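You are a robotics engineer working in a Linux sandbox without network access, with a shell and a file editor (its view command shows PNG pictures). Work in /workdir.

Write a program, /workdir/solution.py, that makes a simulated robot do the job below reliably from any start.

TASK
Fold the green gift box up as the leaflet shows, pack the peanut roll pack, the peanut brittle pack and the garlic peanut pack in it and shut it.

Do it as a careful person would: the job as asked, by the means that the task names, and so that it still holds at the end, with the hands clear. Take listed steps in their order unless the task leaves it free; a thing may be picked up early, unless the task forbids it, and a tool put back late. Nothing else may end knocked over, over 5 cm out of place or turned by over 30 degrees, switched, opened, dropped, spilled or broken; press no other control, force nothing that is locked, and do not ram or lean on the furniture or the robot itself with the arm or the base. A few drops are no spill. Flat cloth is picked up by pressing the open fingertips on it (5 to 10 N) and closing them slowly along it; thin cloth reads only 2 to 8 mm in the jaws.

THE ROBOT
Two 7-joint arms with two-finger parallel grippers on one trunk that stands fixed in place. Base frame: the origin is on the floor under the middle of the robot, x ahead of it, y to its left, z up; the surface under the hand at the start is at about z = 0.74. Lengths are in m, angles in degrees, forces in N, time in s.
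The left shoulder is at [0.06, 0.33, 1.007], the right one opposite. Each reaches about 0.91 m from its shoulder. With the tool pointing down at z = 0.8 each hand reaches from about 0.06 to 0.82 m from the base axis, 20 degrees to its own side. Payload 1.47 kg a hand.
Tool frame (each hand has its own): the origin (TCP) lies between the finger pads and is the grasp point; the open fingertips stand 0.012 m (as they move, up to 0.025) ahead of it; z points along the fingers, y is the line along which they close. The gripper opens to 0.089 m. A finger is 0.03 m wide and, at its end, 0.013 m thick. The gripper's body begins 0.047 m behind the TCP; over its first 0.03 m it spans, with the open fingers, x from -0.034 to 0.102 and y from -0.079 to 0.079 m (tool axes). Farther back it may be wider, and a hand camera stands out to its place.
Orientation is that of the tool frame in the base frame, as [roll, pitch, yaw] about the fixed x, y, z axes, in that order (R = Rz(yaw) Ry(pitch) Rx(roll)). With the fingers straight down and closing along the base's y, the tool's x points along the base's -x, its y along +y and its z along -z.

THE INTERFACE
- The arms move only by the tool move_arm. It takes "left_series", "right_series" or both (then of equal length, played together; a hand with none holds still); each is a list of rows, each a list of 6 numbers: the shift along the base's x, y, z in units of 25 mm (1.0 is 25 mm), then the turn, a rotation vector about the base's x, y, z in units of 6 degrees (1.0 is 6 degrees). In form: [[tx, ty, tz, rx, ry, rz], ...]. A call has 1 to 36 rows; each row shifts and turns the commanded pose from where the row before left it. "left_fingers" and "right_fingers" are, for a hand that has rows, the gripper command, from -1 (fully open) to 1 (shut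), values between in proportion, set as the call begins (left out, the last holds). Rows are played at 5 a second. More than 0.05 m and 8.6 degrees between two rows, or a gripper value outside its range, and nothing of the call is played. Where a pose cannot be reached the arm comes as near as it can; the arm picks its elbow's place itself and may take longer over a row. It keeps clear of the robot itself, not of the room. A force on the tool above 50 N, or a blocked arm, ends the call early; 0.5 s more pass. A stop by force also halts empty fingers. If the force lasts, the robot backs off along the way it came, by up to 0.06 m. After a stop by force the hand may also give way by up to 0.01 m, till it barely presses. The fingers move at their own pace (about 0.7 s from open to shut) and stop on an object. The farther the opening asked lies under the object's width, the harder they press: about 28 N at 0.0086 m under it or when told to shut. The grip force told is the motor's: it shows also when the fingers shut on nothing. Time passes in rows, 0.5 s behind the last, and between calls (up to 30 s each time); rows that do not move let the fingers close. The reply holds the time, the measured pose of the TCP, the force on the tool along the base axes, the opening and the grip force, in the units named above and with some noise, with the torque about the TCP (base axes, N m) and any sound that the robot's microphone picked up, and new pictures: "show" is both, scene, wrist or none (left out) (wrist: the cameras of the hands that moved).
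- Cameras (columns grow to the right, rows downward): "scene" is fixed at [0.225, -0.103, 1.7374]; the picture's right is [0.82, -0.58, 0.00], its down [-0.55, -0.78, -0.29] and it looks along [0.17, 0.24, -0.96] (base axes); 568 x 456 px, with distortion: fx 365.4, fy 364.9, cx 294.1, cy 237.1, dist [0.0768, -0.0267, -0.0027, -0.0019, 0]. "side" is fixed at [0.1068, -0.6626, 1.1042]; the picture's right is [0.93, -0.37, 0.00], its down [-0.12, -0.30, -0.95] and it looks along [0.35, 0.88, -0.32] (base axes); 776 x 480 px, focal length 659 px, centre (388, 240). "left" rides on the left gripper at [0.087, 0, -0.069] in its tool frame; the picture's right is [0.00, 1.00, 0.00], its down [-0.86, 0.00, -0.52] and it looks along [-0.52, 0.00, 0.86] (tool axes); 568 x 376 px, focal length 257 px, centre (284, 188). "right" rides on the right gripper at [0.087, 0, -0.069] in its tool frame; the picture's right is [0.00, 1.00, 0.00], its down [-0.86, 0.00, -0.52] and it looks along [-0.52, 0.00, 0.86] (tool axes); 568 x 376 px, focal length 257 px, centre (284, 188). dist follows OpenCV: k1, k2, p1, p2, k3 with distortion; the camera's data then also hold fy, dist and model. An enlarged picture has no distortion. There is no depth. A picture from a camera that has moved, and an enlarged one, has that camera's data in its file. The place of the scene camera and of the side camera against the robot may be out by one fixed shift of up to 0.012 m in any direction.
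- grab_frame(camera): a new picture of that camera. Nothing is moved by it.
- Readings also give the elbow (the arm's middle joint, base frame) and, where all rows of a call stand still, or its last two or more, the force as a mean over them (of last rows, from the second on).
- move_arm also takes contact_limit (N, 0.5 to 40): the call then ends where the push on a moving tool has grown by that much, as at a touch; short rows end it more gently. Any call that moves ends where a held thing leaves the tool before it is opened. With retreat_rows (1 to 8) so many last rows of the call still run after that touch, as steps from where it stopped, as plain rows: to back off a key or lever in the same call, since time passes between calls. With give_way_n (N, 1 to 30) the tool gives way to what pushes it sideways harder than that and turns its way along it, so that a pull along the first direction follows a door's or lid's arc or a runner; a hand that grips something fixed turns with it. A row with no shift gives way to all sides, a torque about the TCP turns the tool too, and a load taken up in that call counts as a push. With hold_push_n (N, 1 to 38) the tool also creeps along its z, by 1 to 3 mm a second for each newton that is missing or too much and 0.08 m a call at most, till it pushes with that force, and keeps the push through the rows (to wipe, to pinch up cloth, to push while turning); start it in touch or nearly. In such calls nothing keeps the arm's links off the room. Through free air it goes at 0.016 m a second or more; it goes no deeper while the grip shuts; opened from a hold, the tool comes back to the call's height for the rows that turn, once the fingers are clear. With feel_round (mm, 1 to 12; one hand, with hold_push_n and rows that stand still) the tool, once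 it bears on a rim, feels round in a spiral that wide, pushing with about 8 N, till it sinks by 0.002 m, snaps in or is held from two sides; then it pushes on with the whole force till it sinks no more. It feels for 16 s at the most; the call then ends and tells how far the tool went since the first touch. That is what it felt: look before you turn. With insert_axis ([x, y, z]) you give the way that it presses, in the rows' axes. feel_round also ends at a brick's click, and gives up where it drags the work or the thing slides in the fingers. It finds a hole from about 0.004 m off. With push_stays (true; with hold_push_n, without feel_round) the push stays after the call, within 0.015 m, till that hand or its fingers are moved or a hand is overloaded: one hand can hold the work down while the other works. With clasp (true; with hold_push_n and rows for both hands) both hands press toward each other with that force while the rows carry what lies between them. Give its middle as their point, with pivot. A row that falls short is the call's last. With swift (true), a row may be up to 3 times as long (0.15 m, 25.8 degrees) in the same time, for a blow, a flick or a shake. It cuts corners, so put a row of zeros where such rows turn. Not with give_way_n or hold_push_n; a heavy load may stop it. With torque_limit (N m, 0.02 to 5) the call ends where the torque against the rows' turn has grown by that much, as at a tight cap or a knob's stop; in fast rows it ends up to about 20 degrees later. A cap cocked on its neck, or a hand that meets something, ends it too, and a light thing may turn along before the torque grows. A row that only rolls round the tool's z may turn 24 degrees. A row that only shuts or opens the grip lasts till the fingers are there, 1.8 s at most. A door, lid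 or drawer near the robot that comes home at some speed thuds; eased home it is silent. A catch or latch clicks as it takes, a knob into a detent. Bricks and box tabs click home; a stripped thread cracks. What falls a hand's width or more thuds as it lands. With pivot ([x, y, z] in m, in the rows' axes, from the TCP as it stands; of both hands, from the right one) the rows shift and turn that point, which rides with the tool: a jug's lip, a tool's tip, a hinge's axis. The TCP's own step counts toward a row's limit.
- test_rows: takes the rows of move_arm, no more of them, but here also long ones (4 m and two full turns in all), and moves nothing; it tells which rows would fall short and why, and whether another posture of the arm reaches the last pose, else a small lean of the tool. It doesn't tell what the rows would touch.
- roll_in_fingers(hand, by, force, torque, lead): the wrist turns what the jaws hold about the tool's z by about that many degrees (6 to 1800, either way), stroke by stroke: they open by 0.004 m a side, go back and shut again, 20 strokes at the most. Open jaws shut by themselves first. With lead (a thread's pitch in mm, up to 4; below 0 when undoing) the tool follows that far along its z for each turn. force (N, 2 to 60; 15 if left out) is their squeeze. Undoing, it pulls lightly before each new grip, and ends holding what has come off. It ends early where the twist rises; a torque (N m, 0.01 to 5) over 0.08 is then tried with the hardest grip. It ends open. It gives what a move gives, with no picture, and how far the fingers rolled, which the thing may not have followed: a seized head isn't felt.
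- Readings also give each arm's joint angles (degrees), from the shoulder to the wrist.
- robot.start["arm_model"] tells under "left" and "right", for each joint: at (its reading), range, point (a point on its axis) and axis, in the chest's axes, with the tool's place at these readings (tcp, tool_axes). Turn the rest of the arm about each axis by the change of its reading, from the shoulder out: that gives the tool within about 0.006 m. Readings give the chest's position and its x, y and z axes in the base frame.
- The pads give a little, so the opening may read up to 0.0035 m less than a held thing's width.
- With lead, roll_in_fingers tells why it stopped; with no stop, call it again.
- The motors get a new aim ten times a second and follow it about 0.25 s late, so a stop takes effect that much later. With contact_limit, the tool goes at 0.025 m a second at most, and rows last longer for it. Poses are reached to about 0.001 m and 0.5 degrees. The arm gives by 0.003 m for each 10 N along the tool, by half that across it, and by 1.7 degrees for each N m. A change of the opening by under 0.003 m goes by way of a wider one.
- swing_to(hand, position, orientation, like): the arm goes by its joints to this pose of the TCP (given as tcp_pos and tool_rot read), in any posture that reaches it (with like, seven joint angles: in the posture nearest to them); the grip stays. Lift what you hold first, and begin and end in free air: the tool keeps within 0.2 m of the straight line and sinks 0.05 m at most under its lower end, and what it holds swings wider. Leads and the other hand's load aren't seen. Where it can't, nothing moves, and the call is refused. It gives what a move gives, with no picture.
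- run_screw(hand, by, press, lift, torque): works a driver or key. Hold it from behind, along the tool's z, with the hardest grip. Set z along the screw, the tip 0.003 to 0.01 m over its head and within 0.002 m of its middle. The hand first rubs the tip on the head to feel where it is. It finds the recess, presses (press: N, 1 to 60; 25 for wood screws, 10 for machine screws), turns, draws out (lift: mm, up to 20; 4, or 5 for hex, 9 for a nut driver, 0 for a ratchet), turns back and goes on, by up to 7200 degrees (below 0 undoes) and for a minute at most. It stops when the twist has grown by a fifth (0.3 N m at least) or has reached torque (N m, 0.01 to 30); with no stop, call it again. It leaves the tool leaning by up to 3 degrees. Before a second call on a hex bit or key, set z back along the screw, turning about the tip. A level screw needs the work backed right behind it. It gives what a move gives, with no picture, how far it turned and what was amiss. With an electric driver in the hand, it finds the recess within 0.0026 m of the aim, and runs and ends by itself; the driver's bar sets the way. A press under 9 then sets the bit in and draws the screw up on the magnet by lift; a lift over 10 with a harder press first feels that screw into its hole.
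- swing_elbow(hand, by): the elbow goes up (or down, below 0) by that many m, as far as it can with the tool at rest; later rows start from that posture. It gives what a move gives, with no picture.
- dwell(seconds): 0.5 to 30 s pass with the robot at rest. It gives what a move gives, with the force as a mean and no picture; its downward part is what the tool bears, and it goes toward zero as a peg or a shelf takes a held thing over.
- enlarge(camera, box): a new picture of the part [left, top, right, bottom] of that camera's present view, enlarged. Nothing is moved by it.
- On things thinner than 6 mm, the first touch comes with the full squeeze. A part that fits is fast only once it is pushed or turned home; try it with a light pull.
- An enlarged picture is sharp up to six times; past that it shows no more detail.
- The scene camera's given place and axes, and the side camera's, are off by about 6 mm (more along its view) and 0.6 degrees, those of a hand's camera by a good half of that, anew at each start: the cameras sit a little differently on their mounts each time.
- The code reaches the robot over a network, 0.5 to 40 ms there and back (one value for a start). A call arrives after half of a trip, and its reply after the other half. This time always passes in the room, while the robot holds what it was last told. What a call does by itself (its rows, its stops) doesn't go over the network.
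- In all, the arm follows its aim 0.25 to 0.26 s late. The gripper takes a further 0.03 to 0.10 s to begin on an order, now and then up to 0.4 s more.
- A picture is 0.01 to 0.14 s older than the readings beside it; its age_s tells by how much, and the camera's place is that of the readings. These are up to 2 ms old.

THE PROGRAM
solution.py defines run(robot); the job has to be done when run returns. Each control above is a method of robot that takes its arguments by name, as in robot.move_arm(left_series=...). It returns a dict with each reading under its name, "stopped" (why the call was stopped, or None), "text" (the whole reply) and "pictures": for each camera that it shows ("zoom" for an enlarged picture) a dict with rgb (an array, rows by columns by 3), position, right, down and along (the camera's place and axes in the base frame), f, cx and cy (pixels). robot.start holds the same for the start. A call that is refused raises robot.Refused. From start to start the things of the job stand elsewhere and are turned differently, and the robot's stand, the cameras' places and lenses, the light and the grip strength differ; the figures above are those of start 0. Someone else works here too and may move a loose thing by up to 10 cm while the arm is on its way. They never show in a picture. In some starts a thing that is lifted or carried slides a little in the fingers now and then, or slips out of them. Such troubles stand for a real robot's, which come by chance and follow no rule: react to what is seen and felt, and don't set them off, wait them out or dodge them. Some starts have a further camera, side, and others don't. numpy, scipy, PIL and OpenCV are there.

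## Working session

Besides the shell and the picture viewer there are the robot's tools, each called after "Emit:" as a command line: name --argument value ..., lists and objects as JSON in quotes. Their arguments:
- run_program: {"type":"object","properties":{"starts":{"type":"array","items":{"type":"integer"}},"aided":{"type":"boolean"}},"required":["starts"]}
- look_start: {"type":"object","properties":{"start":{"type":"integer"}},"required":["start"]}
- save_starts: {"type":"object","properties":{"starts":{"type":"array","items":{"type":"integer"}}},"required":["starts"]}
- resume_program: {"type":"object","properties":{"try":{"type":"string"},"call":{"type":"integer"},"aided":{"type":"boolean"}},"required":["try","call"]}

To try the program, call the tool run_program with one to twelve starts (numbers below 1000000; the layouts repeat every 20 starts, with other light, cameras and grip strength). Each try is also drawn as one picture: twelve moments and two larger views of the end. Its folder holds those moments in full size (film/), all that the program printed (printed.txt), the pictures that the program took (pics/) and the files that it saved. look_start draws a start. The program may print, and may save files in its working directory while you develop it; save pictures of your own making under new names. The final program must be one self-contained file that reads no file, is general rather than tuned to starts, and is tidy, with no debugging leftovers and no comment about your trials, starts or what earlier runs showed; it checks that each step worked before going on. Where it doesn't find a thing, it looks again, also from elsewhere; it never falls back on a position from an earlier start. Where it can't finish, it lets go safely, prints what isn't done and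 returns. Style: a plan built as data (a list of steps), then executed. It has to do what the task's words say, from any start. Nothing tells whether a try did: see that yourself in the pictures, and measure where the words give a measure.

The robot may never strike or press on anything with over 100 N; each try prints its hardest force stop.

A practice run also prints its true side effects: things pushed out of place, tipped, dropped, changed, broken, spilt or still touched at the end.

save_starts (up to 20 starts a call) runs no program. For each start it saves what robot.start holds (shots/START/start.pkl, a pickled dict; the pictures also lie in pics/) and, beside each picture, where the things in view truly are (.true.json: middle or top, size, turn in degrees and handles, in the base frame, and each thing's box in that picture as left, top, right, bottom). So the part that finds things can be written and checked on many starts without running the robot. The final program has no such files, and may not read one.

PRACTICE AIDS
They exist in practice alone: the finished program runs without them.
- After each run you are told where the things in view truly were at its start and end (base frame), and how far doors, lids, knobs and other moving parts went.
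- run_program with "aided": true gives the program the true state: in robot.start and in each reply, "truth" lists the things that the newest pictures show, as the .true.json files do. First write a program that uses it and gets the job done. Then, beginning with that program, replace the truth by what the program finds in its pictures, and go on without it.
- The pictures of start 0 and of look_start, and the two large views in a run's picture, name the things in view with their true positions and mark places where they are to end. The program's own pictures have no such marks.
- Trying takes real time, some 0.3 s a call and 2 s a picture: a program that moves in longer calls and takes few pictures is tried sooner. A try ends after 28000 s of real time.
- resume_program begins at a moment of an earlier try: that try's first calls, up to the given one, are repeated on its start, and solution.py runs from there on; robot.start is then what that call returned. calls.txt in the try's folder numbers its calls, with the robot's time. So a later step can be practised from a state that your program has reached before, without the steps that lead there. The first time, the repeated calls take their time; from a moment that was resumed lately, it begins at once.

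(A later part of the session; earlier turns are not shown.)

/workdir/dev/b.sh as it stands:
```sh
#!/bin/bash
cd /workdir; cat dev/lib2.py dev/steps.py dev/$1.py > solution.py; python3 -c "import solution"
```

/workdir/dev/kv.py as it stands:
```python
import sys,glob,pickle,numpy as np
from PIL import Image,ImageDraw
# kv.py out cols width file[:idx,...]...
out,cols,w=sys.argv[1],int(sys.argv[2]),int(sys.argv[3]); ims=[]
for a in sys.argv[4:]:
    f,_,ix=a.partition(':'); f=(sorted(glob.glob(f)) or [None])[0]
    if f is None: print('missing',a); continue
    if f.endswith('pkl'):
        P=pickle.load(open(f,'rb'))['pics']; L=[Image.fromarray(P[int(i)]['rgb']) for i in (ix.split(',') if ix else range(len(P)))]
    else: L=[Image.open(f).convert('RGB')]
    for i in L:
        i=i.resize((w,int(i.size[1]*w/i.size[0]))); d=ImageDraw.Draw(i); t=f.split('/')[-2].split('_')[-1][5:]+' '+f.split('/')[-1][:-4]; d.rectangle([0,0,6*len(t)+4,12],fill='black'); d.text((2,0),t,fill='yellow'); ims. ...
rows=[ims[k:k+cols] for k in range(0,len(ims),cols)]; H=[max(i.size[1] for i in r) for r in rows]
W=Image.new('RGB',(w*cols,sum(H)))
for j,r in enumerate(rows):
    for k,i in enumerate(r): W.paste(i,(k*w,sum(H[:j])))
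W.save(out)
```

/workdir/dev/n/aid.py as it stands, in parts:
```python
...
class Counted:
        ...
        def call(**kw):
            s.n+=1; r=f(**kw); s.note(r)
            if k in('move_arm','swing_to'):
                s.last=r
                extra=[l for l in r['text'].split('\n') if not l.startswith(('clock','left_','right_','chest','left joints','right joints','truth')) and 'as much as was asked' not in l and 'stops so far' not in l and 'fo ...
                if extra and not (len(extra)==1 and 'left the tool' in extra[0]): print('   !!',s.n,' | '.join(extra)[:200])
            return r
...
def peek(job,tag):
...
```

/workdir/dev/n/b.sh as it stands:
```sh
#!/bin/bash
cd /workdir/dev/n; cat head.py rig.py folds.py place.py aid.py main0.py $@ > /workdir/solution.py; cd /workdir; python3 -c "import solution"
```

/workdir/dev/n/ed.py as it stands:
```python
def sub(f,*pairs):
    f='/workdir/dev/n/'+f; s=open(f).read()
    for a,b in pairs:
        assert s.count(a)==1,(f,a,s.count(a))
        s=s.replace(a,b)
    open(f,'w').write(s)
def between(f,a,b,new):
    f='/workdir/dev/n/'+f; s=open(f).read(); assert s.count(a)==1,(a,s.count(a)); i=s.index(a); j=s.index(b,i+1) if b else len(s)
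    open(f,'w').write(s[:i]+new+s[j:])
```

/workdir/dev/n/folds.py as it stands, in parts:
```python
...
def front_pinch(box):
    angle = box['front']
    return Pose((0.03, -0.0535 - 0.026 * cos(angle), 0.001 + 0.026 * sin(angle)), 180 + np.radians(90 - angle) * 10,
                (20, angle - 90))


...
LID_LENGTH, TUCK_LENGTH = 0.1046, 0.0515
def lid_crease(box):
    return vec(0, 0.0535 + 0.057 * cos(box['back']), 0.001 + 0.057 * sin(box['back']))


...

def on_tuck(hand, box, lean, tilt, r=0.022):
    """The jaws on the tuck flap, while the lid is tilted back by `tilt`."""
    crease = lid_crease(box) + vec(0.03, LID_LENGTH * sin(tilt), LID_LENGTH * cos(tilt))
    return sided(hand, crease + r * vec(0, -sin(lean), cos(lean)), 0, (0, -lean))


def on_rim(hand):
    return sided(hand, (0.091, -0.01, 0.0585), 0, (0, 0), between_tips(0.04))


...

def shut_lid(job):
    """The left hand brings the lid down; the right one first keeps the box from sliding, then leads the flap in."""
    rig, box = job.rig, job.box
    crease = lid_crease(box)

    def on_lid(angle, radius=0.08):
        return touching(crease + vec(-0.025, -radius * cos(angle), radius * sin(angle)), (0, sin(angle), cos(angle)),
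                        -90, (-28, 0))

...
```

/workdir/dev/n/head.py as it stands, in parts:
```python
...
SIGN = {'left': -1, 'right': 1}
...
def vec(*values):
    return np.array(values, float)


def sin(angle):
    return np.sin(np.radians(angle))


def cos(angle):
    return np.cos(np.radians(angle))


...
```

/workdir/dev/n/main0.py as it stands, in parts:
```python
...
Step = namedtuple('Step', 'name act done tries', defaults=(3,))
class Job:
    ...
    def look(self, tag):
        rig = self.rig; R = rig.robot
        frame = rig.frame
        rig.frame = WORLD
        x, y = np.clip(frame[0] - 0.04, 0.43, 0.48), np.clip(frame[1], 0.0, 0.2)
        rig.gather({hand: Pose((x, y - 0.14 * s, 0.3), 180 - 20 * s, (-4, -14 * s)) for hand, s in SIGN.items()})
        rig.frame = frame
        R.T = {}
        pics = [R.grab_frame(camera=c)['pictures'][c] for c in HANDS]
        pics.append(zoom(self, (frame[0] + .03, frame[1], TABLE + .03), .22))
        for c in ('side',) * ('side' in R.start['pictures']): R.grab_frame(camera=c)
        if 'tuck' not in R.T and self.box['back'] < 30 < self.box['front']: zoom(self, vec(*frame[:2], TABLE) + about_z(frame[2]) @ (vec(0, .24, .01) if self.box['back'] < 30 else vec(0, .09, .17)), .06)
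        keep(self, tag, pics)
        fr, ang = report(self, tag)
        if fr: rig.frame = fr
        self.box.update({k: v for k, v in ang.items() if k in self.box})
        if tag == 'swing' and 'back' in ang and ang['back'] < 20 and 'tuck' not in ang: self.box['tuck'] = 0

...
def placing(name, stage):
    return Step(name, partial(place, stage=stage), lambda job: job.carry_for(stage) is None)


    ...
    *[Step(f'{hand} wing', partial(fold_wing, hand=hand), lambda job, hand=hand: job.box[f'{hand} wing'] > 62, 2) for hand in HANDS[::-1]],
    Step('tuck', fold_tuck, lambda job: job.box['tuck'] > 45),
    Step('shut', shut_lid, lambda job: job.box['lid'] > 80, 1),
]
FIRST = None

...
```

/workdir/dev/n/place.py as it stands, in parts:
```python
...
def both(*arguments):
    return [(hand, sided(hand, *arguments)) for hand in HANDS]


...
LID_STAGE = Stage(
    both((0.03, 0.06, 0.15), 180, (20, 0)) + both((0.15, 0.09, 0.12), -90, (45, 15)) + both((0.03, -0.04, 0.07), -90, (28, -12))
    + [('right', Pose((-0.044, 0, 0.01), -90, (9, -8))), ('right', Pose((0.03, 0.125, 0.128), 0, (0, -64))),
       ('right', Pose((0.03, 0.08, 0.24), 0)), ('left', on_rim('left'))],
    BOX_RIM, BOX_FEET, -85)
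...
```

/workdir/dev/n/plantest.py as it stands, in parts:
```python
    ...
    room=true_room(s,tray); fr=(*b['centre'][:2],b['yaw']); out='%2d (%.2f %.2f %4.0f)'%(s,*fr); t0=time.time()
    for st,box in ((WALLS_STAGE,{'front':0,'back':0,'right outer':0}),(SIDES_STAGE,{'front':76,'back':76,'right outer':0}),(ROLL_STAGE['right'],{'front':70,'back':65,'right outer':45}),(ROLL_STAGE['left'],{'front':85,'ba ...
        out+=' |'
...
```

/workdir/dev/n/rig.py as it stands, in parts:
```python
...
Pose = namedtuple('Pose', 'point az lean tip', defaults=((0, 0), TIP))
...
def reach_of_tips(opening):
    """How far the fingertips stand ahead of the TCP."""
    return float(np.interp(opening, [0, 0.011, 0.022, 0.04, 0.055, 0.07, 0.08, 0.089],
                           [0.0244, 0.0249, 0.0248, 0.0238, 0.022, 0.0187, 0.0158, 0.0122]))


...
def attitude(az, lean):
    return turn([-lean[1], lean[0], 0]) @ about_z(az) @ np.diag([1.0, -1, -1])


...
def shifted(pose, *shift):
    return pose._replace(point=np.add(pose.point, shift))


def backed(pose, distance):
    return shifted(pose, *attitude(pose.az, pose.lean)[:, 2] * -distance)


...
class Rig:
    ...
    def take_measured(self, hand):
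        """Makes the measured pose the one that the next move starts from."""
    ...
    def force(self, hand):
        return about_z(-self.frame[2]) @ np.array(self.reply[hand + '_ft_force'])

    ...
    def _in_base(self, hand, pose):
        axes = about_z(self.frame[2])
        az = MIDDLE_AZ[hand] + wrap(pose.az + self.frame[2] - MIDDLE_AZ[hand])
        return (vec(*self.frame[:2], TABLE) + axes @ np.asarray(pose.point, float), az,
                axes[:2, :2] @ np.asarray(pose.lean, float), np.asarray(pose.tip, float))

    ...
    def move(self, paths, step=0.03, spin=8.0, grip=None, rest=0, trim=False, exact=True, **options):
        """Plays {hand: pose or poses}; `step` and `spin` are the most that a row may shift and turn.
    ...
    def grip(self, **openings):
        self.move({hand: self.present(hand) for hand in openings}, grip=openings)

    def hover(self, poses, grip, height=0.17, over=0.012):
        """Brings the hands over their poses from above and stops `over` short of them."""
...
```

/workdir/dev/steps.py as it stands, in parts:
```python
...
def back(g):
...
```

View /workdir/v/m.png

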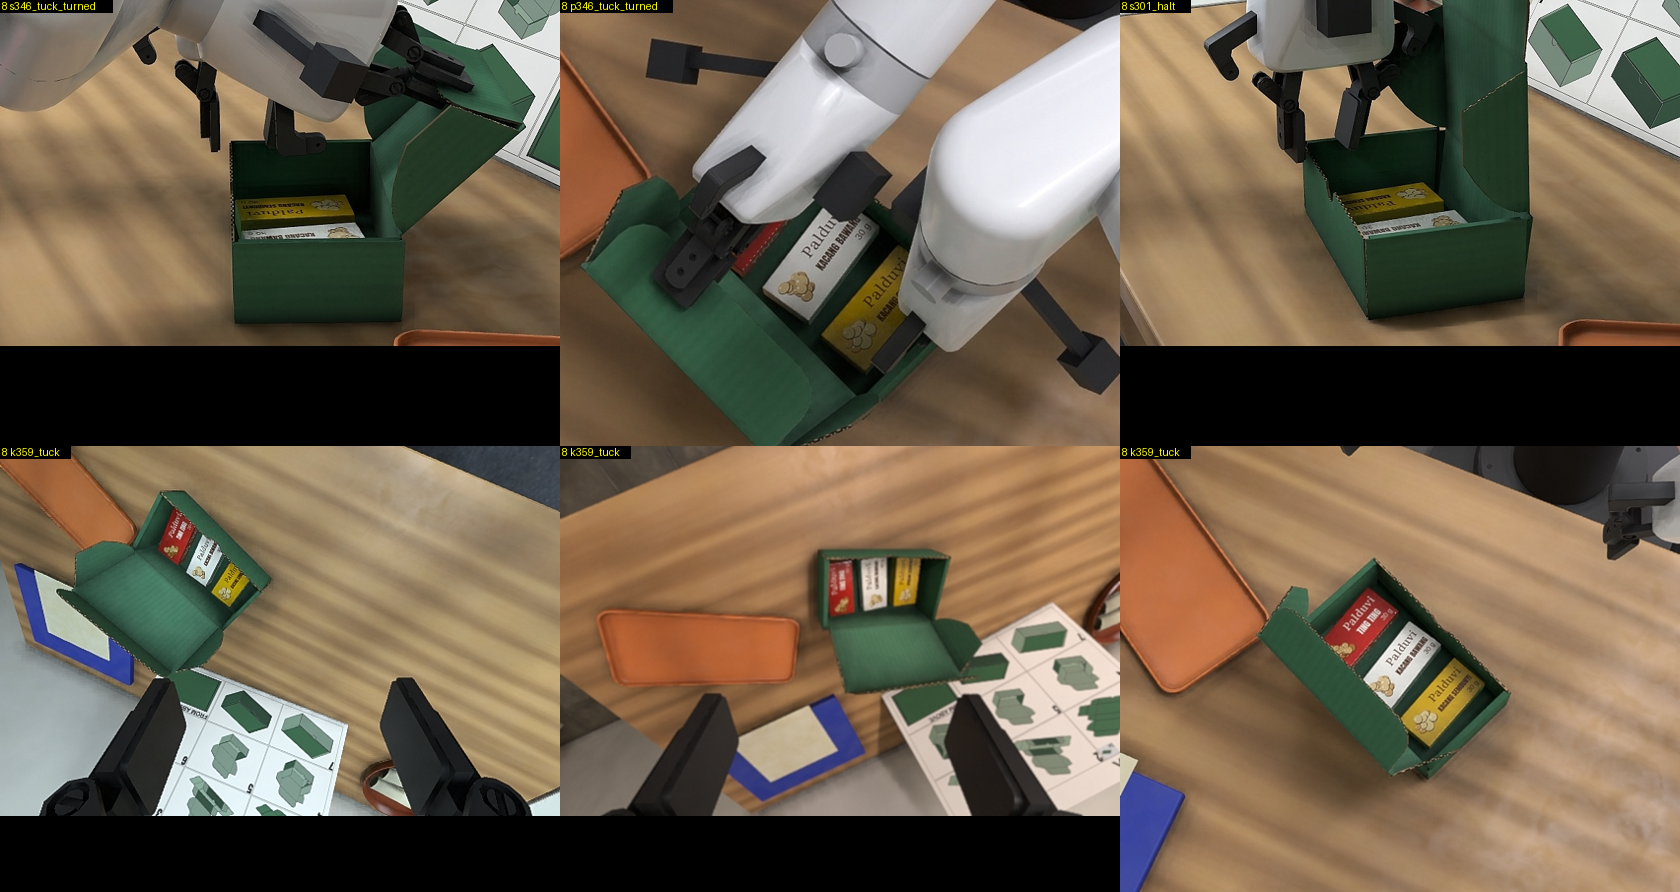

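```bash
cd /workdir; PYTHONPATH=dev/n python3 - <<'E'
from ed import *
between('folds.py','def on_tuck(','def shut_lid(','''def on_tuck(box, lean, tilt, r=0.022):
    """The jaws on the tuck flap, while the lid is tilted back by `tilt`."""
    crease = lid_crease(box) + vec(-0.03, LID_LENGTH * sin(tilt), LID_LENGTH * cos(tilt))
    return Pose(crease + r * vec(0, -sin(lean), cos(lean)), 180, (0, -lean))


RIGHT_WALL = Pose((0.091, -0.02, 0.034), -90, (0, -20))


def fold_tuck(job):
    """Takes the flap in the jaws and turns it past square, partly by tilting the lid back."""
    rig, box = job.rig, job.box
    tilt = 90 - box['back'] - box['lid']
    lean = max(0, box['tuck'] - tilt)
    pose = partial(on_tuck, box)
    rig.hover({'left': pose(lean, tilt, 0.075), 'right': backed(RIGHT_WALL, 0.05)}, {'left': 0.06, 'right': 0.035},
              height=0.26, over=0.005)
    rig.move({'left': pose(lean, tilt), 'right': RIGHT_WALL}, step=0.012)
    rig.grip(left=0, right=0.002)
    rig.move({'left': [pose(lean + k * (64 - lean), tilt + k * (55 - tilt)) for k in np.linspace(0.2, 1, 5)]},
             step=0.01, spin=5)
    job.peek('tuck turned')
    rig.move({'left': [pose(45, 25), pose(50, 10)]}, step=0.012, spin=5)
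    rig.grip(left=0.04, right=0.03)
    rig.move({'left': pose(50, 10, 0.09), 'right': backed(RIGHT_WALL, 0.05)}, step=0.015)
    box.update(tuck=58, lid=-15)


''')
sub('place.py',("""('right', Pose((0.03, 0.125, 0.128), 0, (0, -64))),
       ('right', Pose((0.03, 0.08, 0.24), 0)), ('left', on_rim('left'))],""","""('right', RIGHT_WALL),
       ('left', on_tuck({'back': 85}, 64, 55)), ('left', on_tuck({'back': 85}, 0, 5, 0.09)),
       ('left', Pose((-0.025, 0.13, 0.22), -90, (-28, 0)))],"""),
(" + both((0.03, -0.04, 0.07), -90, (28, -12))\n    + [","\n    + [('right', Pose((0.03, -0.04, 0.07), -90, (28, -12))), "))
sub('folds.py',("""    angle = box['front']
    return Pose((0.03, -0.0535 - 0.026 * cos(angle), 0.001 + 0.026 * sin(angle)), 180 + np.radians(90 - angle) * 10,""","""    angle, height = box['front'], 0.036 if box['left top'] > 60 else 0.026
    return Pose((0.03, -0.0535 - height * cos(angle), 0.001 + height * sin(angle)), 180 + np.radians(90 - angle) * 10,"""))
E
sed -i "s/{'front':85,'back':85,'right outer':90})):/{'front':85,'back':85,'right outer':90})):\n        box['left top']=0/" dev/n/plantest.py
cat > /tmp/r.py <<'E'
FIRST='tuck'; RESUME={'front':87,'back':84,'left top':88,'right outer':90,'left wing':77,'right wing':78}
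PEEK=('handle','stood','atop','over','pinched','pressed','seated','tuck','lid','guide','home','let','halt')
E
dev/n/b.sh /tmp/r.py;  python3 dev/n/plantest.py | cut -d'|' -f1,6; sed -n '474,480p' runs/054_start8/calls.txt | cut -c1-200; wc -l runs/054_start8/calls.txt
```

```text
 0 (0.47 0.22   19) | w(0.52 0.10  -85) c2 r0 3.5s
 1 (0.33 0.21 -109) | c1 r0 3.4s
 2 (0.41 0.30  -94) | w(0.49 0.15  -80) c3 r0 3.5s
 3 (0.40 0.20  -76) | c2 r0 3.1s
 4 (0.46 0.09 -110) | w(0.49 0.03  -85) c0 r0 3.4s
 5 (0.47 0.12  -73) | c2 r0 2.8s
 6 (0.43 0.17  -49) | c1 r0 2.8s
 7 (0.41 0.18  -23) | c2 r1 2.6s
 8 (0.56 0.14  -26) | w(0.49 0.03  -85) c0 r0 3.3s
 9 (0.54 0.12  -52) | w(0.49 0.04  -85) c0 r0 2.8s
10 (0.40 0.12  -27) | c0 r0 2.7s
11 (0.38 0.04  -56) | c2 r0 2.6s
12 (0.44 0.21   27) | c1 r0 2.7s
13 (0.38 -0.01 -121) | c2 r0 3.1s
14 (0.39 0.30  -46) | w(0.50 0.13  -85) c2 r0 3.3s
15 (0.42 0.14  -35) | c0 r0 2.7s
16 (0.37 0.06  -79) | c2 r0 2.6s
17 (0.36 0.29  -78) | w(0.49 0.18  -85) c7 r1 3.6s
18 (0.44 0.18 -114) | w(0.47 0.08  -80) c0 r0 3.2s
19 (0.45 0.22  -35) | w(0.46 0.14  -80) c3 r0 3.0s
474 769.4 s grab_frame
475 769.4 s grab_frame
476 769.5 s enlarge
477 769.5 s grab_frame
478 774.7 s swing_to
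479 779.8 s swing_to
480 781.2 s move_arm
554 runs/054_start8/calls.txt
```

Emit:
resume_program --try "054_start8" --call 477 --aided true

```text
start 8: the program ran to its end; ended at 858 s after 79 calls; force stops 0; side effects: none; picture: runs/055_start8/film.png
truly, at the start (base frame, m): green gift box middle [0.563, 0.14, 0.741], turned -26.0 degrees; peanut roll pack middle [0.61, -0.249, 0.754], turned 152.0 degrees; green gift box inside top [0.564, 0.144, 0.742], turned -26.0 degrees; peanut brittle pack middle [0.569, -0.32, 0.754], turned 149.0 degrees; garlic peanut pack middle [0.527, -0.391, 0.754], turned 146.0 degrees; green gift box left front ear middle [0.425, 0.118, 0.741], turned to -0.0 degrees (shut 90.0, open 0.0); green gift box left outer wall middle [0.453, 0.194, 0.741], turned to -0.0 degrees (shut 90.0, open 0.0); green gift box left wall top middle [0.426, 0.207, 0.741], turned to 0.0 degrees (shut 90.0, open 0.0); green gift box left inner wall middle [0.398, 0.221, 0.741], turned to 0.0 degrees (shut 90.0, open 0.0); green gift box front wall middle [0.527, 0.067, 0.741], turned to 0.0 degrees (shut 90.0, open 0.0); green gift box left back ear middle [0.496, 0.263, 0.741], turned to 0.0 degrees (shut 90.0, open 0.0); snack tray middle [0.569, -0.32, 0.746], turned 150.0 degrees; green gift box back wall middle [0.599, 0.214, 0.741], turned to -0.0 degrees (shut 90.0, open 0.0); green gift box left lid wing middle [0.54, 0.334, 0.741], turned to 0.0 degrees (shut 90.0, open 0.0); green gift box right front ear middle [0.63, 0.017, 0.741], turned to -0.0 degrees (shut 90.0, open 0.0); green gift box lid middle [0.635, 0.286, 0.741], turned to -0.0 degrees (shut 90.0, open 0.0)
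truly, at the end (base frame, m): green gift box middle [0.436, -0.038, 0.741], turned -75.0 degrees; peanut roll pack middle [0.61, -0.249, 0.754], turned 152.0 degrees; green gift box inside top [0.44, -0.037, 0.742], turned -75.0 degrees; peanut brittle pack middle [0.569, -0.32, 0.754], turned 149.0 degrees; garlic peanut pack middle [0.527, -0.391, 0.754], turned 146.0 degrees; green gift box tuck flap middle [0.451, -0.034, 0.913], turned to 56.7 degrees (shut 90.0, open 0.0); green gift box right lid wing middle [0.483, -0.117, 0.849], turned to 81.5 degrees (shut 90.0, open 0.0); green gift box left lid wing middle [0.436, 0.056, 0.849], turned to 74.9 degrees (shut 90.0, open 0.0); green gift box lid middle [0.48, -0.026, 0.85], turned to 6.0 degrees (shut 90.0, open 0.0); green gift box right wall top middle [0.46, -0.126, 0.798], turned to 83.0 degrees (shut 90.0, open 0.0); green gift box left inner wall middle [0.407, 0.07, 0.791], turned to 83.8 degrees (shut 90.0, open 0.0); green gift box right inner wall middle [0.459, -0.123, 0.771], turned to 96.3 degrees (shut 90.0, open 0.0); green gift box left wall top middle [0.4, 0.095, 0.78], turned to 37.4 degrees (shut 90.0, open 0.0); green gift box right outer wall middle [0.461, -0.128, 0.77], turned to 89.6 degrees (shut 90.0, open 0.0); green gift box left back ear middle [0.44, 0.058, 0.767], turned to 88.0 degrees (shut 90.0, open 0.0); green gift box left outer wall middle [0.406, 0.073, 0.759], turned to 39.6 degrees (shut 90.0, open 0.0)
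truly, parts that move: green gift box left front ear turns from 90 (shut) to 0 (open) degrees: -0 at the start, -0 to 98.6 on the way, 85.2 at the end; green gift box left outer wall turns from 90 (shut) to 0 (open) degrees: -0 at the start, -0 to 93.3 on the way, 39.6 at the end; green gift box left wall top turns from 90 (shut) to 0 (open) degrees: 0 at the start, -3 to 68.9 on the way, 37.4 at the end; green gift box left inner wall turns from 90 (shut) to 0 (open) degrees: 0 at the start, 0 to 138.9 on the way, 83.8 at the end; green gift box front wall turns from 90 (shut) to 0 (open) degrees: 0 at the start, 0 to 90 on the way, 89.1 at the end; green gift box left back ear turns from 90 (shut) to 0 (open) degrees: 0 at the start, 0 to 97.1 on the way, 88 at the end; green gift box back wall turns from 90 (shut) to 0 (open) degrees: -0 at the start, -0 to 91.4 on the way, 91.3 at the end; green gift box left lid wing turns from 90 (shut) to 0 (open) degrees: 0 at the start, -0.8 to 152 on the way, 74.9 at the end
yaw -0.5 | F [ 1 -1  0] [-1  0  0]
 > 16 tuck turned back=83 front=89 LBE=78 LW=76 lid=-46 RBE=90 RFE=90 RI=96 RO=90 RT=84 RW=82 tuck=117 | off -1.4 -0.4 yaw 0.2 | F [0 0 2] [ 0 -1  1]
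   !! 19 left hand out of reach, approached as far as the arm can: row 5 (row 5: the arm would meet the other arm; short by 0.011 m and 0.0 degrees)
  HALT tuck a pose is out of reach [-30.  17. 211.] [ 90. -38.  80.] [ 0. -0. -1.] [-0. -1.  0.] [126.  44. -86. 133.  36.   9. 110.] [-53.  31.  85. 137. -70.  43. -97.]
 > 21 halt back=84 front=89 LI=76 LW=76 lid=-14 RBE=89 RFE=90 RI=96 RO=90 RT=84 RW=82 tuck=57 | off -0.2 -20.4 yaw 0.7 | F [ 0  0 -1] [ 0 -1  0]
 > 35 tuck back=74 LFE=85 LI=76 LT=35 LW=76 lid=-20 RBE=89 RFE=90 RI=96 RO=90 RT=83 RW=82 tuck=57 | off -2.4 -16.3 yaw -1.0 | F [0 1 0] [0 0 0]
 > 41 lid back=86 front=89 LBE=82 LFE=84 LW=76 RI=96 RO=90 RT=83 RW=82 tuck=56 | off 0.3 4.9 yaw 0.3 z 9 tilt 10 | F [0 1 0] [ 1 -2 -1]
 > 44 lid back=90 front=89 LBE=86 LFE=84 LI=85 LW=74 lid=19 RI=96 RO=90 RT=83 tuck=56 | off 0.3 5.2 yaw 0.2 z 9 tilt 10 | F [0 0 0] [ 1 -1  0]
 > 47 lid back=91 front=89 LBE=88 LFE=85 LI=90 LW=47 lid=31 RI=96 RO=90 RT=83 tuck=56 | off -0.2 4.2 yaw 0.8 z 10 tilt 11 | F [1 4 6] [ 0 -2 -2]
 > 51 guide back=91 front=89 LFE=85 LI=86 LW=60 RFE=90 RI=96 RO=90 RT=83 RW=82 tuck=73 | off 25.2 -35.3 yaw 31.4 | F [-2  2  1] [ 0 -2  0]
 > 54 guide back=91 front=89 LFE=85 LW=60 RBE=90 RFE=90 RI=96 RO=90 RT=83 RW=82 tuck=94 | off 23.5 -45.3 yaw 27.1 | F [0 0 0] [1 0 1]
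 > 57 tuck in back=91 front=89 LBE=88 LFE=85 LW=60 lid=-5 RFE=90 RI=96 RO=90 RT=83 RW=82 tuck=101 | off 29.3 -54.7 yaw 30.3 | F [-2  1  2] [ 1 -1  1]
 > 61 home back=91 front=89 LBE=88 LI=85 LO=39 LW=60 lid=6 RBE=90 RT=83 RW=82 tuck=57 | off 22.4 -61.4 yaw 29.7 | F [0 0 0] [0 0 0]
 > 64 home back=91 front=89 LBE=88 LFE=85 LI=85 LO=39 LW=66 lid=15 RBE=90 RW=82 tuck=57 | off 21.6 -67.7 yaw 24.9 z 4 tilt 4 | F [ 1 -1  4] [0 1 0]
 > 67 home back=91 front=89 LBE=88 LFE=85 LI=84 LO=39 LT=37 LW=71 lid=14 RW=82 tuck=57 | off 19.6 -66.4 yaw 20.1 | F [1 0 2] [ 0  0 -1]
 > 70 home back=91 front=89 LBE=88 LFE=85 LI=84 LO=39 LT=37 LW=74 lid=14 RW=82 tuck=57 | off 19.9 -67.8 yaw 18.5 | F [0 0 5] [1 0 0]
 > 73 let go back=91 front=89 LBE=88 LFE=85 LI=84 LO=40 LW=75 lid=6 RT=83 RW=82 tuck=57 | off 19.7 -68.6 yaw 18.3 | F [-1  0  0] [ 0  0 -1]
 > 79 shut back=94 LBE=88 LI=84 LO=40 LT=37 LW=75 lid=6 RBE=90 RFE=90 RI=96 RO=90 RT=83 RW=82 tuck=57 | off 19.7 -68.5 yaw 18.5 | F [ 0 -1 -1] [ 0 -1  0]
GIVE UP shut 79
```

```bash
cd /workdir; paste <(sed -n '1,480p' runs/054_start8/calls.txt) <(sed -n '1,480p' runs/055_start8/calls.txt) | awk '{d=$2-$6; if (d-p>0.15||d-p<-0.15) print $0, d; p=d}' | head -20; sed -n '180,190p' runs/054_start8/calls.txt; head -3 runs/055_start8/calls.txt
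```

```text
207 373.6 s move_arm	207 373.7 s move_arm -0.1
212 381.4 s move_arm	212 381.3 s move_arm 0.1
225 398.3 s move_arm	225 398.9 s move_arm -0.6
232 409.8 s move_arm	232 411.0 s move_arm -1.2
247 439.1 s move_arm	247 440.2 s move_arm -1.1
257 458.7 s move_arm	257 460.0 s move_arm -1.3
262 466.7 s move_arm	262 467.8 s move_arm -1.1
282 494.8 s move_arm	282 496.1 s move_arm -1.3
301 527.8 s move_arm	301 528.8 s move_arm -1
305 531.0 s move_arm	305 532.7 s move_arm -1.7
310 537.5 s move_arm	310 538.7 s move_arm -1.2
316 544.0 s move_arm	316 545.5 s move_arm -1.5
320 550.9 s move_arm	320 552.6 s move_arm -1.7
334 573.5 s move_arm	334 575.0 s move_arm -1.5
346 587.3 s move_arm	346 589.0 s move_arm -1.7
352 592.8 s move_arm	352 595.0 s move_arm -2.2
353 594.2 s move_arm	353 596.1 s move_arm -1.9
358 597.6 s move_arm	358 600.8 s move_arm -3.2
359 599.9 s move_arm	359 602.0 s move_arm -2.1
360 601.4 s move_arm	360 602.7 s move_arm -1.3
180 350.1 s move_arm
181 350.1 s grab_frame
182 350.2 s grab_frame
183 350.2 s enlarge
184 346.9 s grab_frame
185 347.0 s grab_frame
186 347.1 s grab_frame
187 347.1 s grab_frame
188 347.8 s move_arm
189 347.9 s grab_frame
190 347.9 s grab_frame
1 3.7 s swing_to
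2 7.5 s swing_to
3 7.5 s grab_frame
```

```bash
cd /workdir; PYTHONPATH=dev/n python3 - <<'E'
from ed import *
sub('folds.py',("vec(-0.03, LID_LENGTH * sin(tilt), LID_LENGTH * cos(tilt))","vec(-0.04, LID_LENGTH * sin(tilt), LID_LENGTH * cos(tilt))"),
("pose(lean + k * (64 - lean), tilt + k * (55 - tilt))","pose(lean + k * (82 - lean), tilt + k * (62 - tilt))"),
("[pose(45, 25), pose(50, 10)]","[pose(55, 40), pose(45, 22)]"),
("'left': pose(50, 10, 0.09), 'right'","'left': pose(45, 22, 0.085), 'right'"),
("box.update(tuck=58, lid=-15)","box.update(tuck=76, lid=-23)"))
between('folds.py','def shut_lid(',None,'''def behind_lid(crease, angle, radius, opening, lean=0):
    """The rear fingertip's inner edge on the outside of the lid, which stands at that angle to the table."""
    point = crease + vec(-0.02, 0.001 * sin(angle) - radius * cos(angle), 0.001 * cos(angle) + radius * sin(angle))
    return Pose(point, 180, (0, -lean), (0, opening / 2, reach_of_tips(opening)))


def shut_lid(job):
    """The jaws straddle the lid's top edge: one finger drives the lid while the other keeps the flap folded in."""
    rig, box = job.rig, job.box
    start, crease = 180 - box['back'] - box['lid'], lid_crease({'back': 90})

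    def on_edge(angle, depth):
        hinge = lid_crease(box) if angle > 100 else crease
        return shifted(behind_lid(hinge, angle, LID_LENGTH, 0.028), 0, 0, -depth)

    def astride(angle, lean, fold):
        return behind_lid(crease, angle, LID_LENGTH - 0.04 * sin(fold - angle - lean) / sin(fold), 0.04, lean)

    first = shifted(on_edge(start, 0.008), 0, 0.005, 0)
    rig.hover({'left': shifted(first, 0, 0, 0.05), 'right': backed(RIGHT_WALL, 0.05)}, {'left': 0.028, 'right': 0.035},
              height=0.22, over=0.005)
    rig.move({'right': RIGHT_WALL}, step=0.012)
    rig.grip(right=0.002)
    rig.move({'left': first}, step=0.006)
    job.peek('lid caught')
    rig.move({'left': [on_edge(a, 0.011) for a in (115, 105, 95, 84) if a < start] or first}, step=0.008)
    rig.move({'left': astride(82, 0, 108)}, step=0.005, grip={'left': 0.04})
    rig.grip(right=0.03)
    rig.move({'right': [backed(RIGHT_WALL, 0.05), shifted(backed(RIGHT_WALL, 0.07), 0.1, 0, 0.05)]}, step=0.02)
    job.peek('lid free')
    for part in (((70, 5, 112), (57, 12, 116)), ((45, 20, 120),), ((35, 25, 121), (28, 25, 120)), ((21, 22, 114),)):
        rig.move({'left': [astride(*way) for way in part]}, step=0.005, spin=4)
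        job.peek('lid')
    rig.move({'left': [behind_lid(crease, a, 0.088, 0.04) for a in (17, 8)]}, step=0.005, spin=4)
    for a in (0, -2, -4, -7):
        rig.move({'left': behind_lid(crease, a, 0.088, 0.04)}, step=0.003, rest=2)
        job.peek('home')
        if rig.force('left')[2] > 12:
            break
    rig.move({'left': shifted(behind_lid(crease, 0, 0.088, 0.04), 0, 0, 0.04)}, step=0.004)
    job.peek('let go')
    box.update({'lid': 90, 'tuck': 88, 'left wing': 88, 'right wing': 88})
''')
sub('place.py',("[('right', Pose((0.03, -0.04, 0.07), -90, (28, -12))), ","["),("on_tuck({'back': 85}, 64, 55)","on_tuck({'back': 85}, 82, 62)"),("Pose((-0.025, 0.13, 0.22), -90, (-28, 0))","Pose((-0.02, 0.11, 0.22), 180)), ('left', Pose((-0.02, -0.02, 0.07), 180, (0, -25))"))
sub('main0.py',("""        rig.frame = frame
        R.T = {}""","""        if SYNC:
            for hand, s in SIGN.items():
                P = Pose((x, y - 0.14 * s, 0.3), 180 - 20 * s, (-4, -14 * s)); point, az, lean, tip = rig._in_base(hand, P); axes = attitude(az, lean)
                rig.call('swing_to', hand=hand, position=(point - axes @ tip).tolist(), like=rig.reply[hand + '_joint angles'], orientation=Rotation.from_matrix(axes).as_euler('xyz', degrees=True).tolist()); rig.take_measured(hand)
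        rig.frame = frame
        R.T = {}"""),("FIRST = None","FIRST = None; SYNC = False"),
("""        if fr: rig.frame = fr""","""        if self.locked['right'] and 'back' in ang: ang['back'] = max(ang['back'], 84) if ang.get('lid', 0) < -5 else ang['back']
        if fr: rig.frame = fr"""),
("    Step('tuck', fold_tuck, lambda job: job.box['tuck'] > 45),\n    Step('shut', shut_lid, lambda job: job.box['lid'] > 80, 1),","    placing('place D', LID_STAGE),\n    Step('tuck', fold_tuck, lambda job: job.box['tuck'] > 55),\n    Step('shut', shut_lid, lambda job: job.box['lid'] > 80, 2),"))
E
cat > /tmp/r.py <<'E'
FIRST='left flap'; RESUME={'front':70,'back':64,'left inner':24}; SYNC=True
PEEK=('tuck','lid','guide','home','let','halt')
E
dev/n/b.sh /tmp/r.py;  python3 dev/n/plantest.py | cut -d'|' -f1,6
```

```text
 0 (0.47 0.22   19) | w(0.52 0.10  -85) c2 r0 2.8s
 1 (0.33 0.21 -109) | c1 r0 3.1s
 2 (0.41 0.30  -94) | w(0.50 0.14  -80) c3 r0 3.4s
 3 (0.40 0.20  -76) | c2 r0 3.2s
 4 (0.46 0.09 -110) | w(0.47 0.04  -85) c0 r0 3.2s
 5 (0.47 0.12  -73) | w(0.47 0.04  -85) c0 r0 2.6s
 6 (0.43 0.17  -49) | c2 r0 2.4s
 7 (0.41 0.18  -23) | c2 r1 2.7s
 8 (0.56 0.14  -26) | w(0.47 0.04  -85) c0 r0 2.7s
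 9 (0.54 0.12  -52) | w(0.47 0.04  -85) c0 r0 2.1s
10 (0.40 0.12  -27) | c2 r0 2.5s
11 (0.38 0.04  -56) | w(0.47 0.04  -85) c0 r0 2.6s
12 (0.44 0.21   27) | c1 r0 2.5s
13 (0.38 -0.01 -121) | w(0.47 0.04  -85) c0 r0 2.7s
14 (0.39 0.30  -46) | w(0.50 0.13  -80) c2 r0 2.3s
15 (0.42 0.14  -35) | c1 r0 2.5s
16 (0.37 0.06  -79) | w(0.47 0.04  -85) c0 r0 3.4s
17 (0.36 0.29  -78) | w(0.50 0.18  -85) c8 r1 3.3s
18 (0.44 0.18 -114) | w(0.49 0.07  -85) c0 r0 2.8s
19 (0.45 0.22  -35) | w(0.46 0.14  -80) c5 r0 2.9s
```

Emit:
resume_program --try "048_start8" --call 184 --aided true

```text
start 8: the program ran to its end; ended at 941 s after 414 calls; force stops 1, the hardest at 52 N; side effects: none; picture: runs/056_start8/film.png
truly, at the start (base frame, m): green gift box middle [0.563, 0.14, 0.741], turned -26.0 degrees; peanut roll pack middle [0.61, -0.249, 0.754], turned 152.0 degrees; green gift box inside top [0.564, 0.144, 0.742], turned -26.0 degrees; peanut brittle pack middle [0.569, -0.32, 0.754], turned 149.0 degrees; garlic peanut pack middle [0.527, -0.391, 0.754], turned 146.0 degrees; green gift box left front ear middle [0.425, 0.118, 0.741], turned to -0.0 degrees (shut 90.0, open 0.0); green gift box left outer wall middle [0.453, 0.194, 0.741], turned to -0.0 degrees (shut 90.0, open 0.0); green gift box left wall top middle [0.426, 0.207, 0.741], turned to 0.0 degrees (shut 90.0, open 0.0); green gift box left inner wall middle [0.398, 0.221, 0.741], turned to 0.0 degrees (shut 90.0, open 0.0); green gift box front wall middle [0.527, 0.067, 0.741], turned to 0.0 degrees (shut 90.0, open 0.0); green gift box left back ear middle [0.496, 0.263, 0.741], turned to 0.0 degrees (shut 90.0, open 0.0); snack tray middle [0.569, -0.32, 0.746],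 turned 150.0 degrees; green gift box back wall middle [0.599, 0.214, 0.741], turned to -0.0 degrees (shut 90.0, open 0.0); green gift box left lid wing middle [0.54, 0.334, 0.741], turned to 0.0 degrees (shut 90.0, open 0.0); green gift box right front ear middle [0.63, 0.017, 0.741], turned to -0.0 degrees (shut 90.0, open 0.0); green gift box lid middle [0.635, 0.286, 0.741], turned to -0.0 degrees (shut 90.0, open 0.0)
truly, at the end (base frame, m): green gift box middle [0.46, 0.073, 0.741], turned -84.0 degrees; peanut roll pack middle [0.446, 0.137, 0.752], turned -171.0 degrees; green gift box inside top [0.464, 0.074, 0.742], turned -84.0 degrees; peanut brittle pack middle [0.457, 0.009, 0.752], turned -171.0 degrees; garlic peanut pack middle [0.45, 0.076, 0.752], turned -174.0 degrees; green gift box left lid wing middle [0.523, 0.172, 0.854], turned to 73.3 degrees (shut 90.0, open 0.0); green gift box tuck flap middle [0.558, 0.084, 0.902], turned to 82.0 degrees (shut 90.0, open 0.0); green gift box right lid wing middle [0.541, -0.008, 0.854], turned to 77.4 degrees (shut 90.0, open 0.0); green gift box left wall top middle [0.451, 0.164, 0.798], turned to 88.7 degrees (shut 90.0, open 0.0); green gift box lid middle [0.549, 0.083, 0.842], turned to -26.3 degrees (shut 90.0, open 0.0); green gift box right wall top middle [0.47, -0.017, 0.798], turned to 82.7 degrees (shut 90.0, open 0.0); green gift box left outer wall middle [0.451, 0.166, 0.77], turned to 89.5 degrees (shut 90.0, open 0.0); green gift box left inner wall middle [0.451, 0.161, 0.77], turned to 90.6 degrees (shut 90.0, open 0.0); green gift box left front ear middle [0.419, 0.161, 0.769], turned to 89.4 degrees (shut 90.0, open 0.0); green gift box left back ear middle [0.484, 0.167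, 0.77], turned to 89.5 degrees (shut 90.0, open 0.0); green gift box right front ear middle [0.438, -0.021, 0.769], turned to 89.4 degrees (shut 90.0, open 0.0)
truly, parts that move: green gift box left front ear turns from 90 (shut) to 0 (open) degrees: -0 at the start, -0 to 97.4 on the way, 89.4 at the end; green gift box left outer wall turns from 90 (shut) to 0 (open) degrees: -0 at the start, -0 to 92.9 on the way, 89.5 at the end; green gift box left wall top turns from 90 (shut) to 0 (open) degrees: 0 at the start, -2.9 to 97.2 on the way, 88.7 at the end; green gift box left inner wall turns from 90 (shut) to 0 (open) degrees: 0 at the start, 0 to 139.5 on the way, 90.6 at the end; green gift box front wall turns from 90 (shut) to 0 (open) degrees: 0 at the start, 0 to 89.2 on the way, 86.3 at the end; green gift box left back ear turns from 90 (shut) to 0 (open) degrees: 0 at the start, 0 to 96.2 on the way, 89.5 at the end; green gift box back wall turns from 90 (shut) to 0 (open) degrees: -0 at the start, -0 to 91.4 on the way, 83.3 at the end; green gift box left lid wing turns from 90 (shut) to 0 (open) degrees: 0 at the start, -0.5 to 151.8 on the way, 73.3 at the end
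1  5] [0 0 0]
 > 346 lid back=91 front=86 LBE=90 LFE=90 LI=84 LO=90 LT=97 LW=75 lid=23 RW=80 tuck=129 | off 0.4 -39.9 yaw 0.1 | F [0 4 8] [0 0 0]
 > 350 home back=91 front=86 LBE=90 LFE=90 LI=84 LO=90 LT=96 LW=75 lid=13 RW=79 tuck=129 | off 2.1 -75.1 yaw -0.6 z 8 tilt 9 | F [-12   4  46] [-1  1  0]
 > 353 let go back=91 front=86 LBE=90 LI=84 LO=90 LT=96 LW=75 lid=-5 RT=84 RW=79 tuck=131 | off -1.4 -82.6 yaw -0.4 z 3 tilt 4 | F [ 0  0 -1] [1 0 0]
 > 362 shut back=91 LBE=90 LI=84 LO=90 LT=95 LW=75 RI=96 RO=90 RT=84 RW=78 tuck=74 | off -19.5 -62.7 yaw -0.3 [('r', [-79, -60, 12], 89, 0), ('b', [38, -63, 12], 90, 0), ('p', [-22, -62, 12], 89, 0)] | F [-1  0  1] [ 0  0 -1]
 > 370 lid caught back=91 front=86 LW=75 RBE=90 RFE=90 RI=96 RO=90 RT=85 RW=78 tuck=115 | off 0.0 0.0 yaw -0.0 | F [2 0 2] [-1  0 -1]
 > 376 lid free back=91 front=86 LBE=90 LI=84 LO=90 LT=95 LW=75 lid=17 RT=84 RW=78 tuck=111 | off -0.1 -0.3 yaw -0.2 | F [-1 -1  2] [1 0 0]
 > 379 lid back=91 front=86 LBE=90 LFE=89 LI=84 LO=90 LT=96 LW=75 lid=23 RW=80 tuck=126 | off 1.2 -8.2 yaw -0.0 | F [0 1 3] [0 0 1]
 > 382 lid back=91 front=86 LBE=90 LFE=90 LI=84 LO=90 LT=96 LW=74 lid=23 RW=80 tuck=132 | off -0.3 -23.8 yaw 0.0 | F [-1  2  3] [0 0 1]
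 > 385 lid back=91 front=86 LBE=90 LFE=89 LI=84 LO=90 LT=97 LW=74 lid=24 RW=80 tuck=130 | off -0.5 -36.4 yaw 0.0 z 0 tilt 1 | F [-1  3  8] [0 0 0]
 > 388 lid back=91 front=86 LBE=90 LFE=89 LI=83 LO=90 LT=97 LW=73 lid=23 RW=80 tuck=128 | off 0.6 -38.2 yaw -0.0 | F [-3  5 16] [1 0 0]
   !! 390 stopped in row 2 (left hand): the force on the tool passed its limit at 52 N (the readings are from after the stop); the commanded pose is now the measured one
  HALT shut stopped in row 2 (left hand): the force on the tool passed its limit at 52 N (the readings are from after the stop); the commanded pose is now the measured one [-17. -41.  90.] [191. -43. 150.] [ 1. -0.  4.] [-0.  2. -0.] [ -8.  -8.  51. 144.   6.  39. 135.] [ -84.   53.  125.  155.  -66.   64. -103.]
 > 392 halt back=91 front=86 LBE=90 LFE=90 LI=84 LO=90 LT=97 LW=73 lid=3 RW=79 tuck=130 | off 2.5 -72.5 yaw 0.2 | F [1 0 4] [0 2 0]
   !! 404 right hand out of reach, approached as far as the arm can: row 1 (row 1: the arm can't take that pose from this posture; short by 0.0 m and 3.0 degrees)
 > 414 shut back=71 LBE=90 LFE=89 LI=91 LO=90 LT=89 LW=73 lid=-26 RFE=89 RT=83 RW=77 tuck=82 | off -18.0 64.4 yaw 0.5 [('b', [45, 55, 12], 94, 0), ('p', [-22, 54, 12], 90, 0)] | F [-1  0  0] [ 0 -1 -1]
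GIVE UP shut 414
```

```bash
cd /workdir; cut -c1-250 runs/056_start8/printed.txt | grep -v "^  \." | head -48;  ls runs/056_start8/s3[2-5]*; python3 dev/kv.py v/m.png 3 600 runs/056_start8/s3[2-4]*.jpg
```

```text
 > 10 resume back=66 LBE=75 LFE=76 LI=25 RBE=75 RFE=74 tuck=6 | off 0.2 0.2 yaw 0.0 | F [-1  0  1] [0 1 1]
 > 25 left flap back=66 LBE=75 LFE=76 LI=42 RBE=75 RFE=74 tuck=6 | off 0.0 0.0 yaw 0.0 | F [-1  0  1] [0 0 0]
 > 47 left side back=66 LBE=75 LFE=76 LI=30 LO=41 RBE=75 RFE=74 tuck=6 | off -0.9 0.0 yaw 0.0 | F [ 0  0 -1] [0 1 0]
 > 74 right flap back=65 LBE=75 LFE=76 LI=31 LO=52 RBE=74 RFE=74 RI=42 tuck=6 | off -0.0 -1.0 yaw 0.0 | F [0 0 0] [0 1 1]
 > 97 right side back=65 LFE=76 LI=30 LO=50 RFE=74 RI=30 RO=43 tuck=6 | off 0.9 2.3 yaw -0.3 | F [0 0 0] [0 0 0]
   !! 116 heard: click, click
 > 130 right roll back=83 LFE=86 LI=30 RFE=90 RI=93 RO=90 RT=86 tuck=6 | off 1.4 1.0 yaw -0.7 | F [0 0 1] [0 0 1]
   carry None [  0.53  -0.03 -90.  ]
 > 145 place B2 back=84 LI=30 RBE=89 RFE=89 RI=93 RO=90 RT=86 tuck=6 | off -1.1 -0.0 yaw 0.0 | F [0 0 1] [0 0 0]
   !! 158 heard: click, click
 > 172 left roll back=84 LFE=89 LT=87 RBE=89 RFE=89 RI=94 RO=90 RT=86 tuck=6 | off 0.0 0.0 yaw 0.0 | F [ 1 -1  1] [ 0 -1  0]
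   carry None [  0.47   0.04 -85.  ]
 > 187 place C back=84 LFE=89 LI=92 LO=90 LT=87 RFE=89 RO=90 RT=86 tuck=6 | off 0.1 1.0 yaw -0.1 | F [1 0 0] [ 0  0 -1]
 > 208 roll back=84 LFE=89 LI=92 LO=90 LT=87 RFE=89 RO=90 RT=86 tuck=6 | off 0.0 0.0 yaw 0.0 [('r', [-43, 4, 12], 90, 0)] | F [ 0 -1  0] [-1  0  0]
 > 229 brittle back=84 LFE=89 LI=92 LO=90 LT=87 RFE=89 RO=90 RT=86 tuck=6 | off 0.0 0.0 yaw 0.0 [('r', [-43, 4, 12], 90, 0), ('b', [42, 3, 12], 90, 0)] | F [0 1 0] [0 1 0]
 > 244 room back=84 LFE=89 LI=92 LO=90 LT=87 RFE=89 RO=90 RT=86 tuck=6 | off 0.0 0.0 yaw 0.0 [('r', [-59, 3, 12], 90, 0), ('b', [56, 3, 12], 90, 0)] | F [ 0 -1  0] [-1  0  0]
 > 265 garlic back=84 LFE=89 LI=92 LO=90 LT=87 RFE=89 RO=90 RT=86 tuck=6 | off 0.0 0.0 yaw 0.0 [('r', [-59, 3, 12], 90, 0), ('b', [56, 3, 12], 90, 0), ('p', [-1, 3, 12], 90, 0)] | F [0 1 0] [0 0 0]
 > 282 right wing back=84 LFE=89 LI=92 LO=90 LT=87 RFE=89 RO=90 RT=85 RW=79 | off -1.2 -1.9 yaw -1.2 | F [1 0 0] [0 0 0]
 > 299 left wing back=84 LFE=89 LI=93 LO=90 LT=87 LW=76 RFE=89 RO=90 RT=85 RW=79 | off 2.3 -6.2 yaw 1.8 | F [1 1 0] [0 0 0]
 > 307 tuck turned back=83 front=87 LBE=89 LW=76 lid=-55 RBE=89 RFE=90 RI=95 RO=90 RT=86 tuck=143 | off 1.4 -0.1 yaw 0.0 | F [1 0 2] [0 1 0]
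 > 319 tuck back=74 LFE=89 LI=93 LO=90 LT=87 LW=76 lid=-19 RFE=89 RO=90 RT=84 RW=79 tuck=67 | off 2.3 -0.9 yaw 0.3 [('r', [-58, 4, 12], 90, 0), ('b', [58, 0, 12], 90, 0), ('p', [0, 0, 12], 90, 0)] | F [0 0 0] [ 0  0 -1]
 > 327 lid caught back=84 front=86 LW=76 lid=-26 RBE=90 RFE=90 RI=96 RO=90 RT=85 RW=79 tuck=123 | off 0.1 0.4 yaw -0.3 | F [1 3 4] [ 0 -1 -1]
 > 333 lid free back=91 front=86 LBE=90 LI=93 LO=90 LT=86 LW=76 lid=14 RT=85 RW=79 tuck=109 | off -0.3 0.3 yaw 0.1 | F [1 0 2] [0 0 0]
 > 336 lid back=91 front=86 LBE=90 LFE=89 LI=92 LO=90 LT=88 LW=76 lid=21 RW=79 tuck=128 | off -0.3 -12.4 yaw -0.3 | F [0 1 3] [0 0 0]
 > 339 lid back=91 front=86 LBE=90 LFE=89 LI=92 LO=90 LT=88 LW=76 lid=21 RW=79 tuck=131 | off -0.2 -23.5 yaw 0.2 | F [1 2 5] [0 0 0]
 > 343 lid back=91 front=86 LBE=90 LFE=89 LI=86 LO=90 LT=94 LW=75 lid=23 RW=80 tuck=131 | off 0.6 -37.5 yaw -0.1 | F [-2  1  5] [0 0 0]
 > 346 lid back=91 front=86 LBE=90 LFE=90 LI=84 LO=90 LT=97 LW=75 lid=23 RW=80 tuck=129 | off 0.4 -39.9 yaw 0.1 | F [0 4 8] [0 0 0]
 > 350 home back=91 front=86 LBE=90 LFE=90 LI=84 LO=90 LT=96 LW=75 lid=13 RW=79 tuck=129 | off 2.1 -75.1 yaw -0.6 z 8 tilt 9 | F [-12   4  46] [-1  1  0]
 > 353 let go back=91 front=86 LBE=90 LI=84 LO=90 LT=96 LW=75 lid=-5 RT=84 RW=79 tuck=131 | off -1.4 -82.6 yaw -0.4 z 3 tilt 4 | F [ 0  0 -1] [1 0 0]
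 > 362 shut back=91 LBE=90 LI=84 LO=90 LT=95 LW=75 RI=96 RO=90 RT=84 RW=78 tuck=74 | off -19.5 -62.7 yaw -0.3 [('r', [-79, -60, 12], 89, 0), ('b', [38, -63, 12], 90, 0), ('p', [-22, -62, 12], 89, 0)] | F [-1  0  1] [ 0  0 -1]
 > 370 lid caught back=91 front=86 LW=75 RBE=90 RFE=90 RI=96 RO=90 RT=85 RW=78 tuck=115 | off 0.0 0.0 yaw -0.0 | F [2 0 2] [-1  0 -1]
 > 376 lid free back=91 front=86 LBE=90 LI=84 LO=90 LT=95 LW=75 lid=17 RT=84 RW=78 tuck=111 | off -0.1 -0.3 yaw -0.2 | F [-1 -1  2] [1 0 0]
 > 379 lid back=91 front=86 LBE=90 LFE=89 LI=84 LO=90 LT=96 LW=75 lid=23 RW=80 tuck=126 | off 1.2 -8.2 yaw -0.0 | F [0 1 3] [0 0 1]
 > 382 lid back=91 front=86 LBE=90 LFE=90 LI=84 LO=90 LT=96 LW=74 lid=23 RW=80 tuck=132 | off -0.3 -23.8 yaw 0.0 | F [-1  2  3] [0 0 1]
 > 385 lid back=91 front=86 LBE=90 LFE=89 LI=84 LO=90 LT=97 LW=74 lid=24 RW=80 tuck=130 | off -0.5 -36.4 yaw 0.0 z 0 tilt 1 | F [-1  3  8] [0 0 0]
 > 388 lid back=91 front=86 LBE=90 LFE=89 LI=83 LO=90 LT=97 LW=73 lid=23 RW=80 tuck=128 | off 0.6 -38.2 yaw -0.0 | F [-3  5 16] [1 0 0]
   !! 390 stopped in row 2 (left hand): the force on the tool passed its limit at 52 N (the readings are from after the stop); the commanded pose is now the measured one
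  HALT shut stopped in row 2 (left hand): the force on the tool passed its limit at 52 N (the readings are from after the stop); the commanded pose is now the measured one [-17. -41.  90.] [191. -43. 150.] [ 1. -0.  4.] [-0.  2. -0.] [ -8.  -8.  51. 
 > 392 halt back=91 front=86 LBE=90 LFE=90 LI=84 LO=90 LT=97 LW=73 lid=3 RW=79 tuck=130 | off 2.5 -72.5 yaw 0.2 | F [1 0 4] [0 2 0]
   !! 404 right hand out of reach, approached as far as the arm can: row 1 (row 1: the arm can't take that pose from this posture; short by 0.0 m and 3.0 degrees)
 > 414 shut back=71 LBE=90 LFE=89 LI=91 LO=90 LT=89 LW=73 lid=-26 RFE=89 RT=83 RW=77 tuck=82 | off -18.0 64.4 yaw 0.5 [('b', [45, 55, 12], 94, 0), ('p', [-22, 54, 12], 90, 0)] | F [-1  0  0] [ 0 -1 -1]
GIVE UP shut 414
runs/056_start8/s326_lid_caught.jpg
runs/056_start8/s332_lid_free.jpg
runs/056_start8/s335_lid.jpg
runs/056_start8/s338_lid.jpg
runs/056_start8/s342_lid.jpg
runs/056_start8/s345_lid.jpg
runs/056_start8/s349_home.jpg
runs/056_start8/s352_let_go.jpg
```

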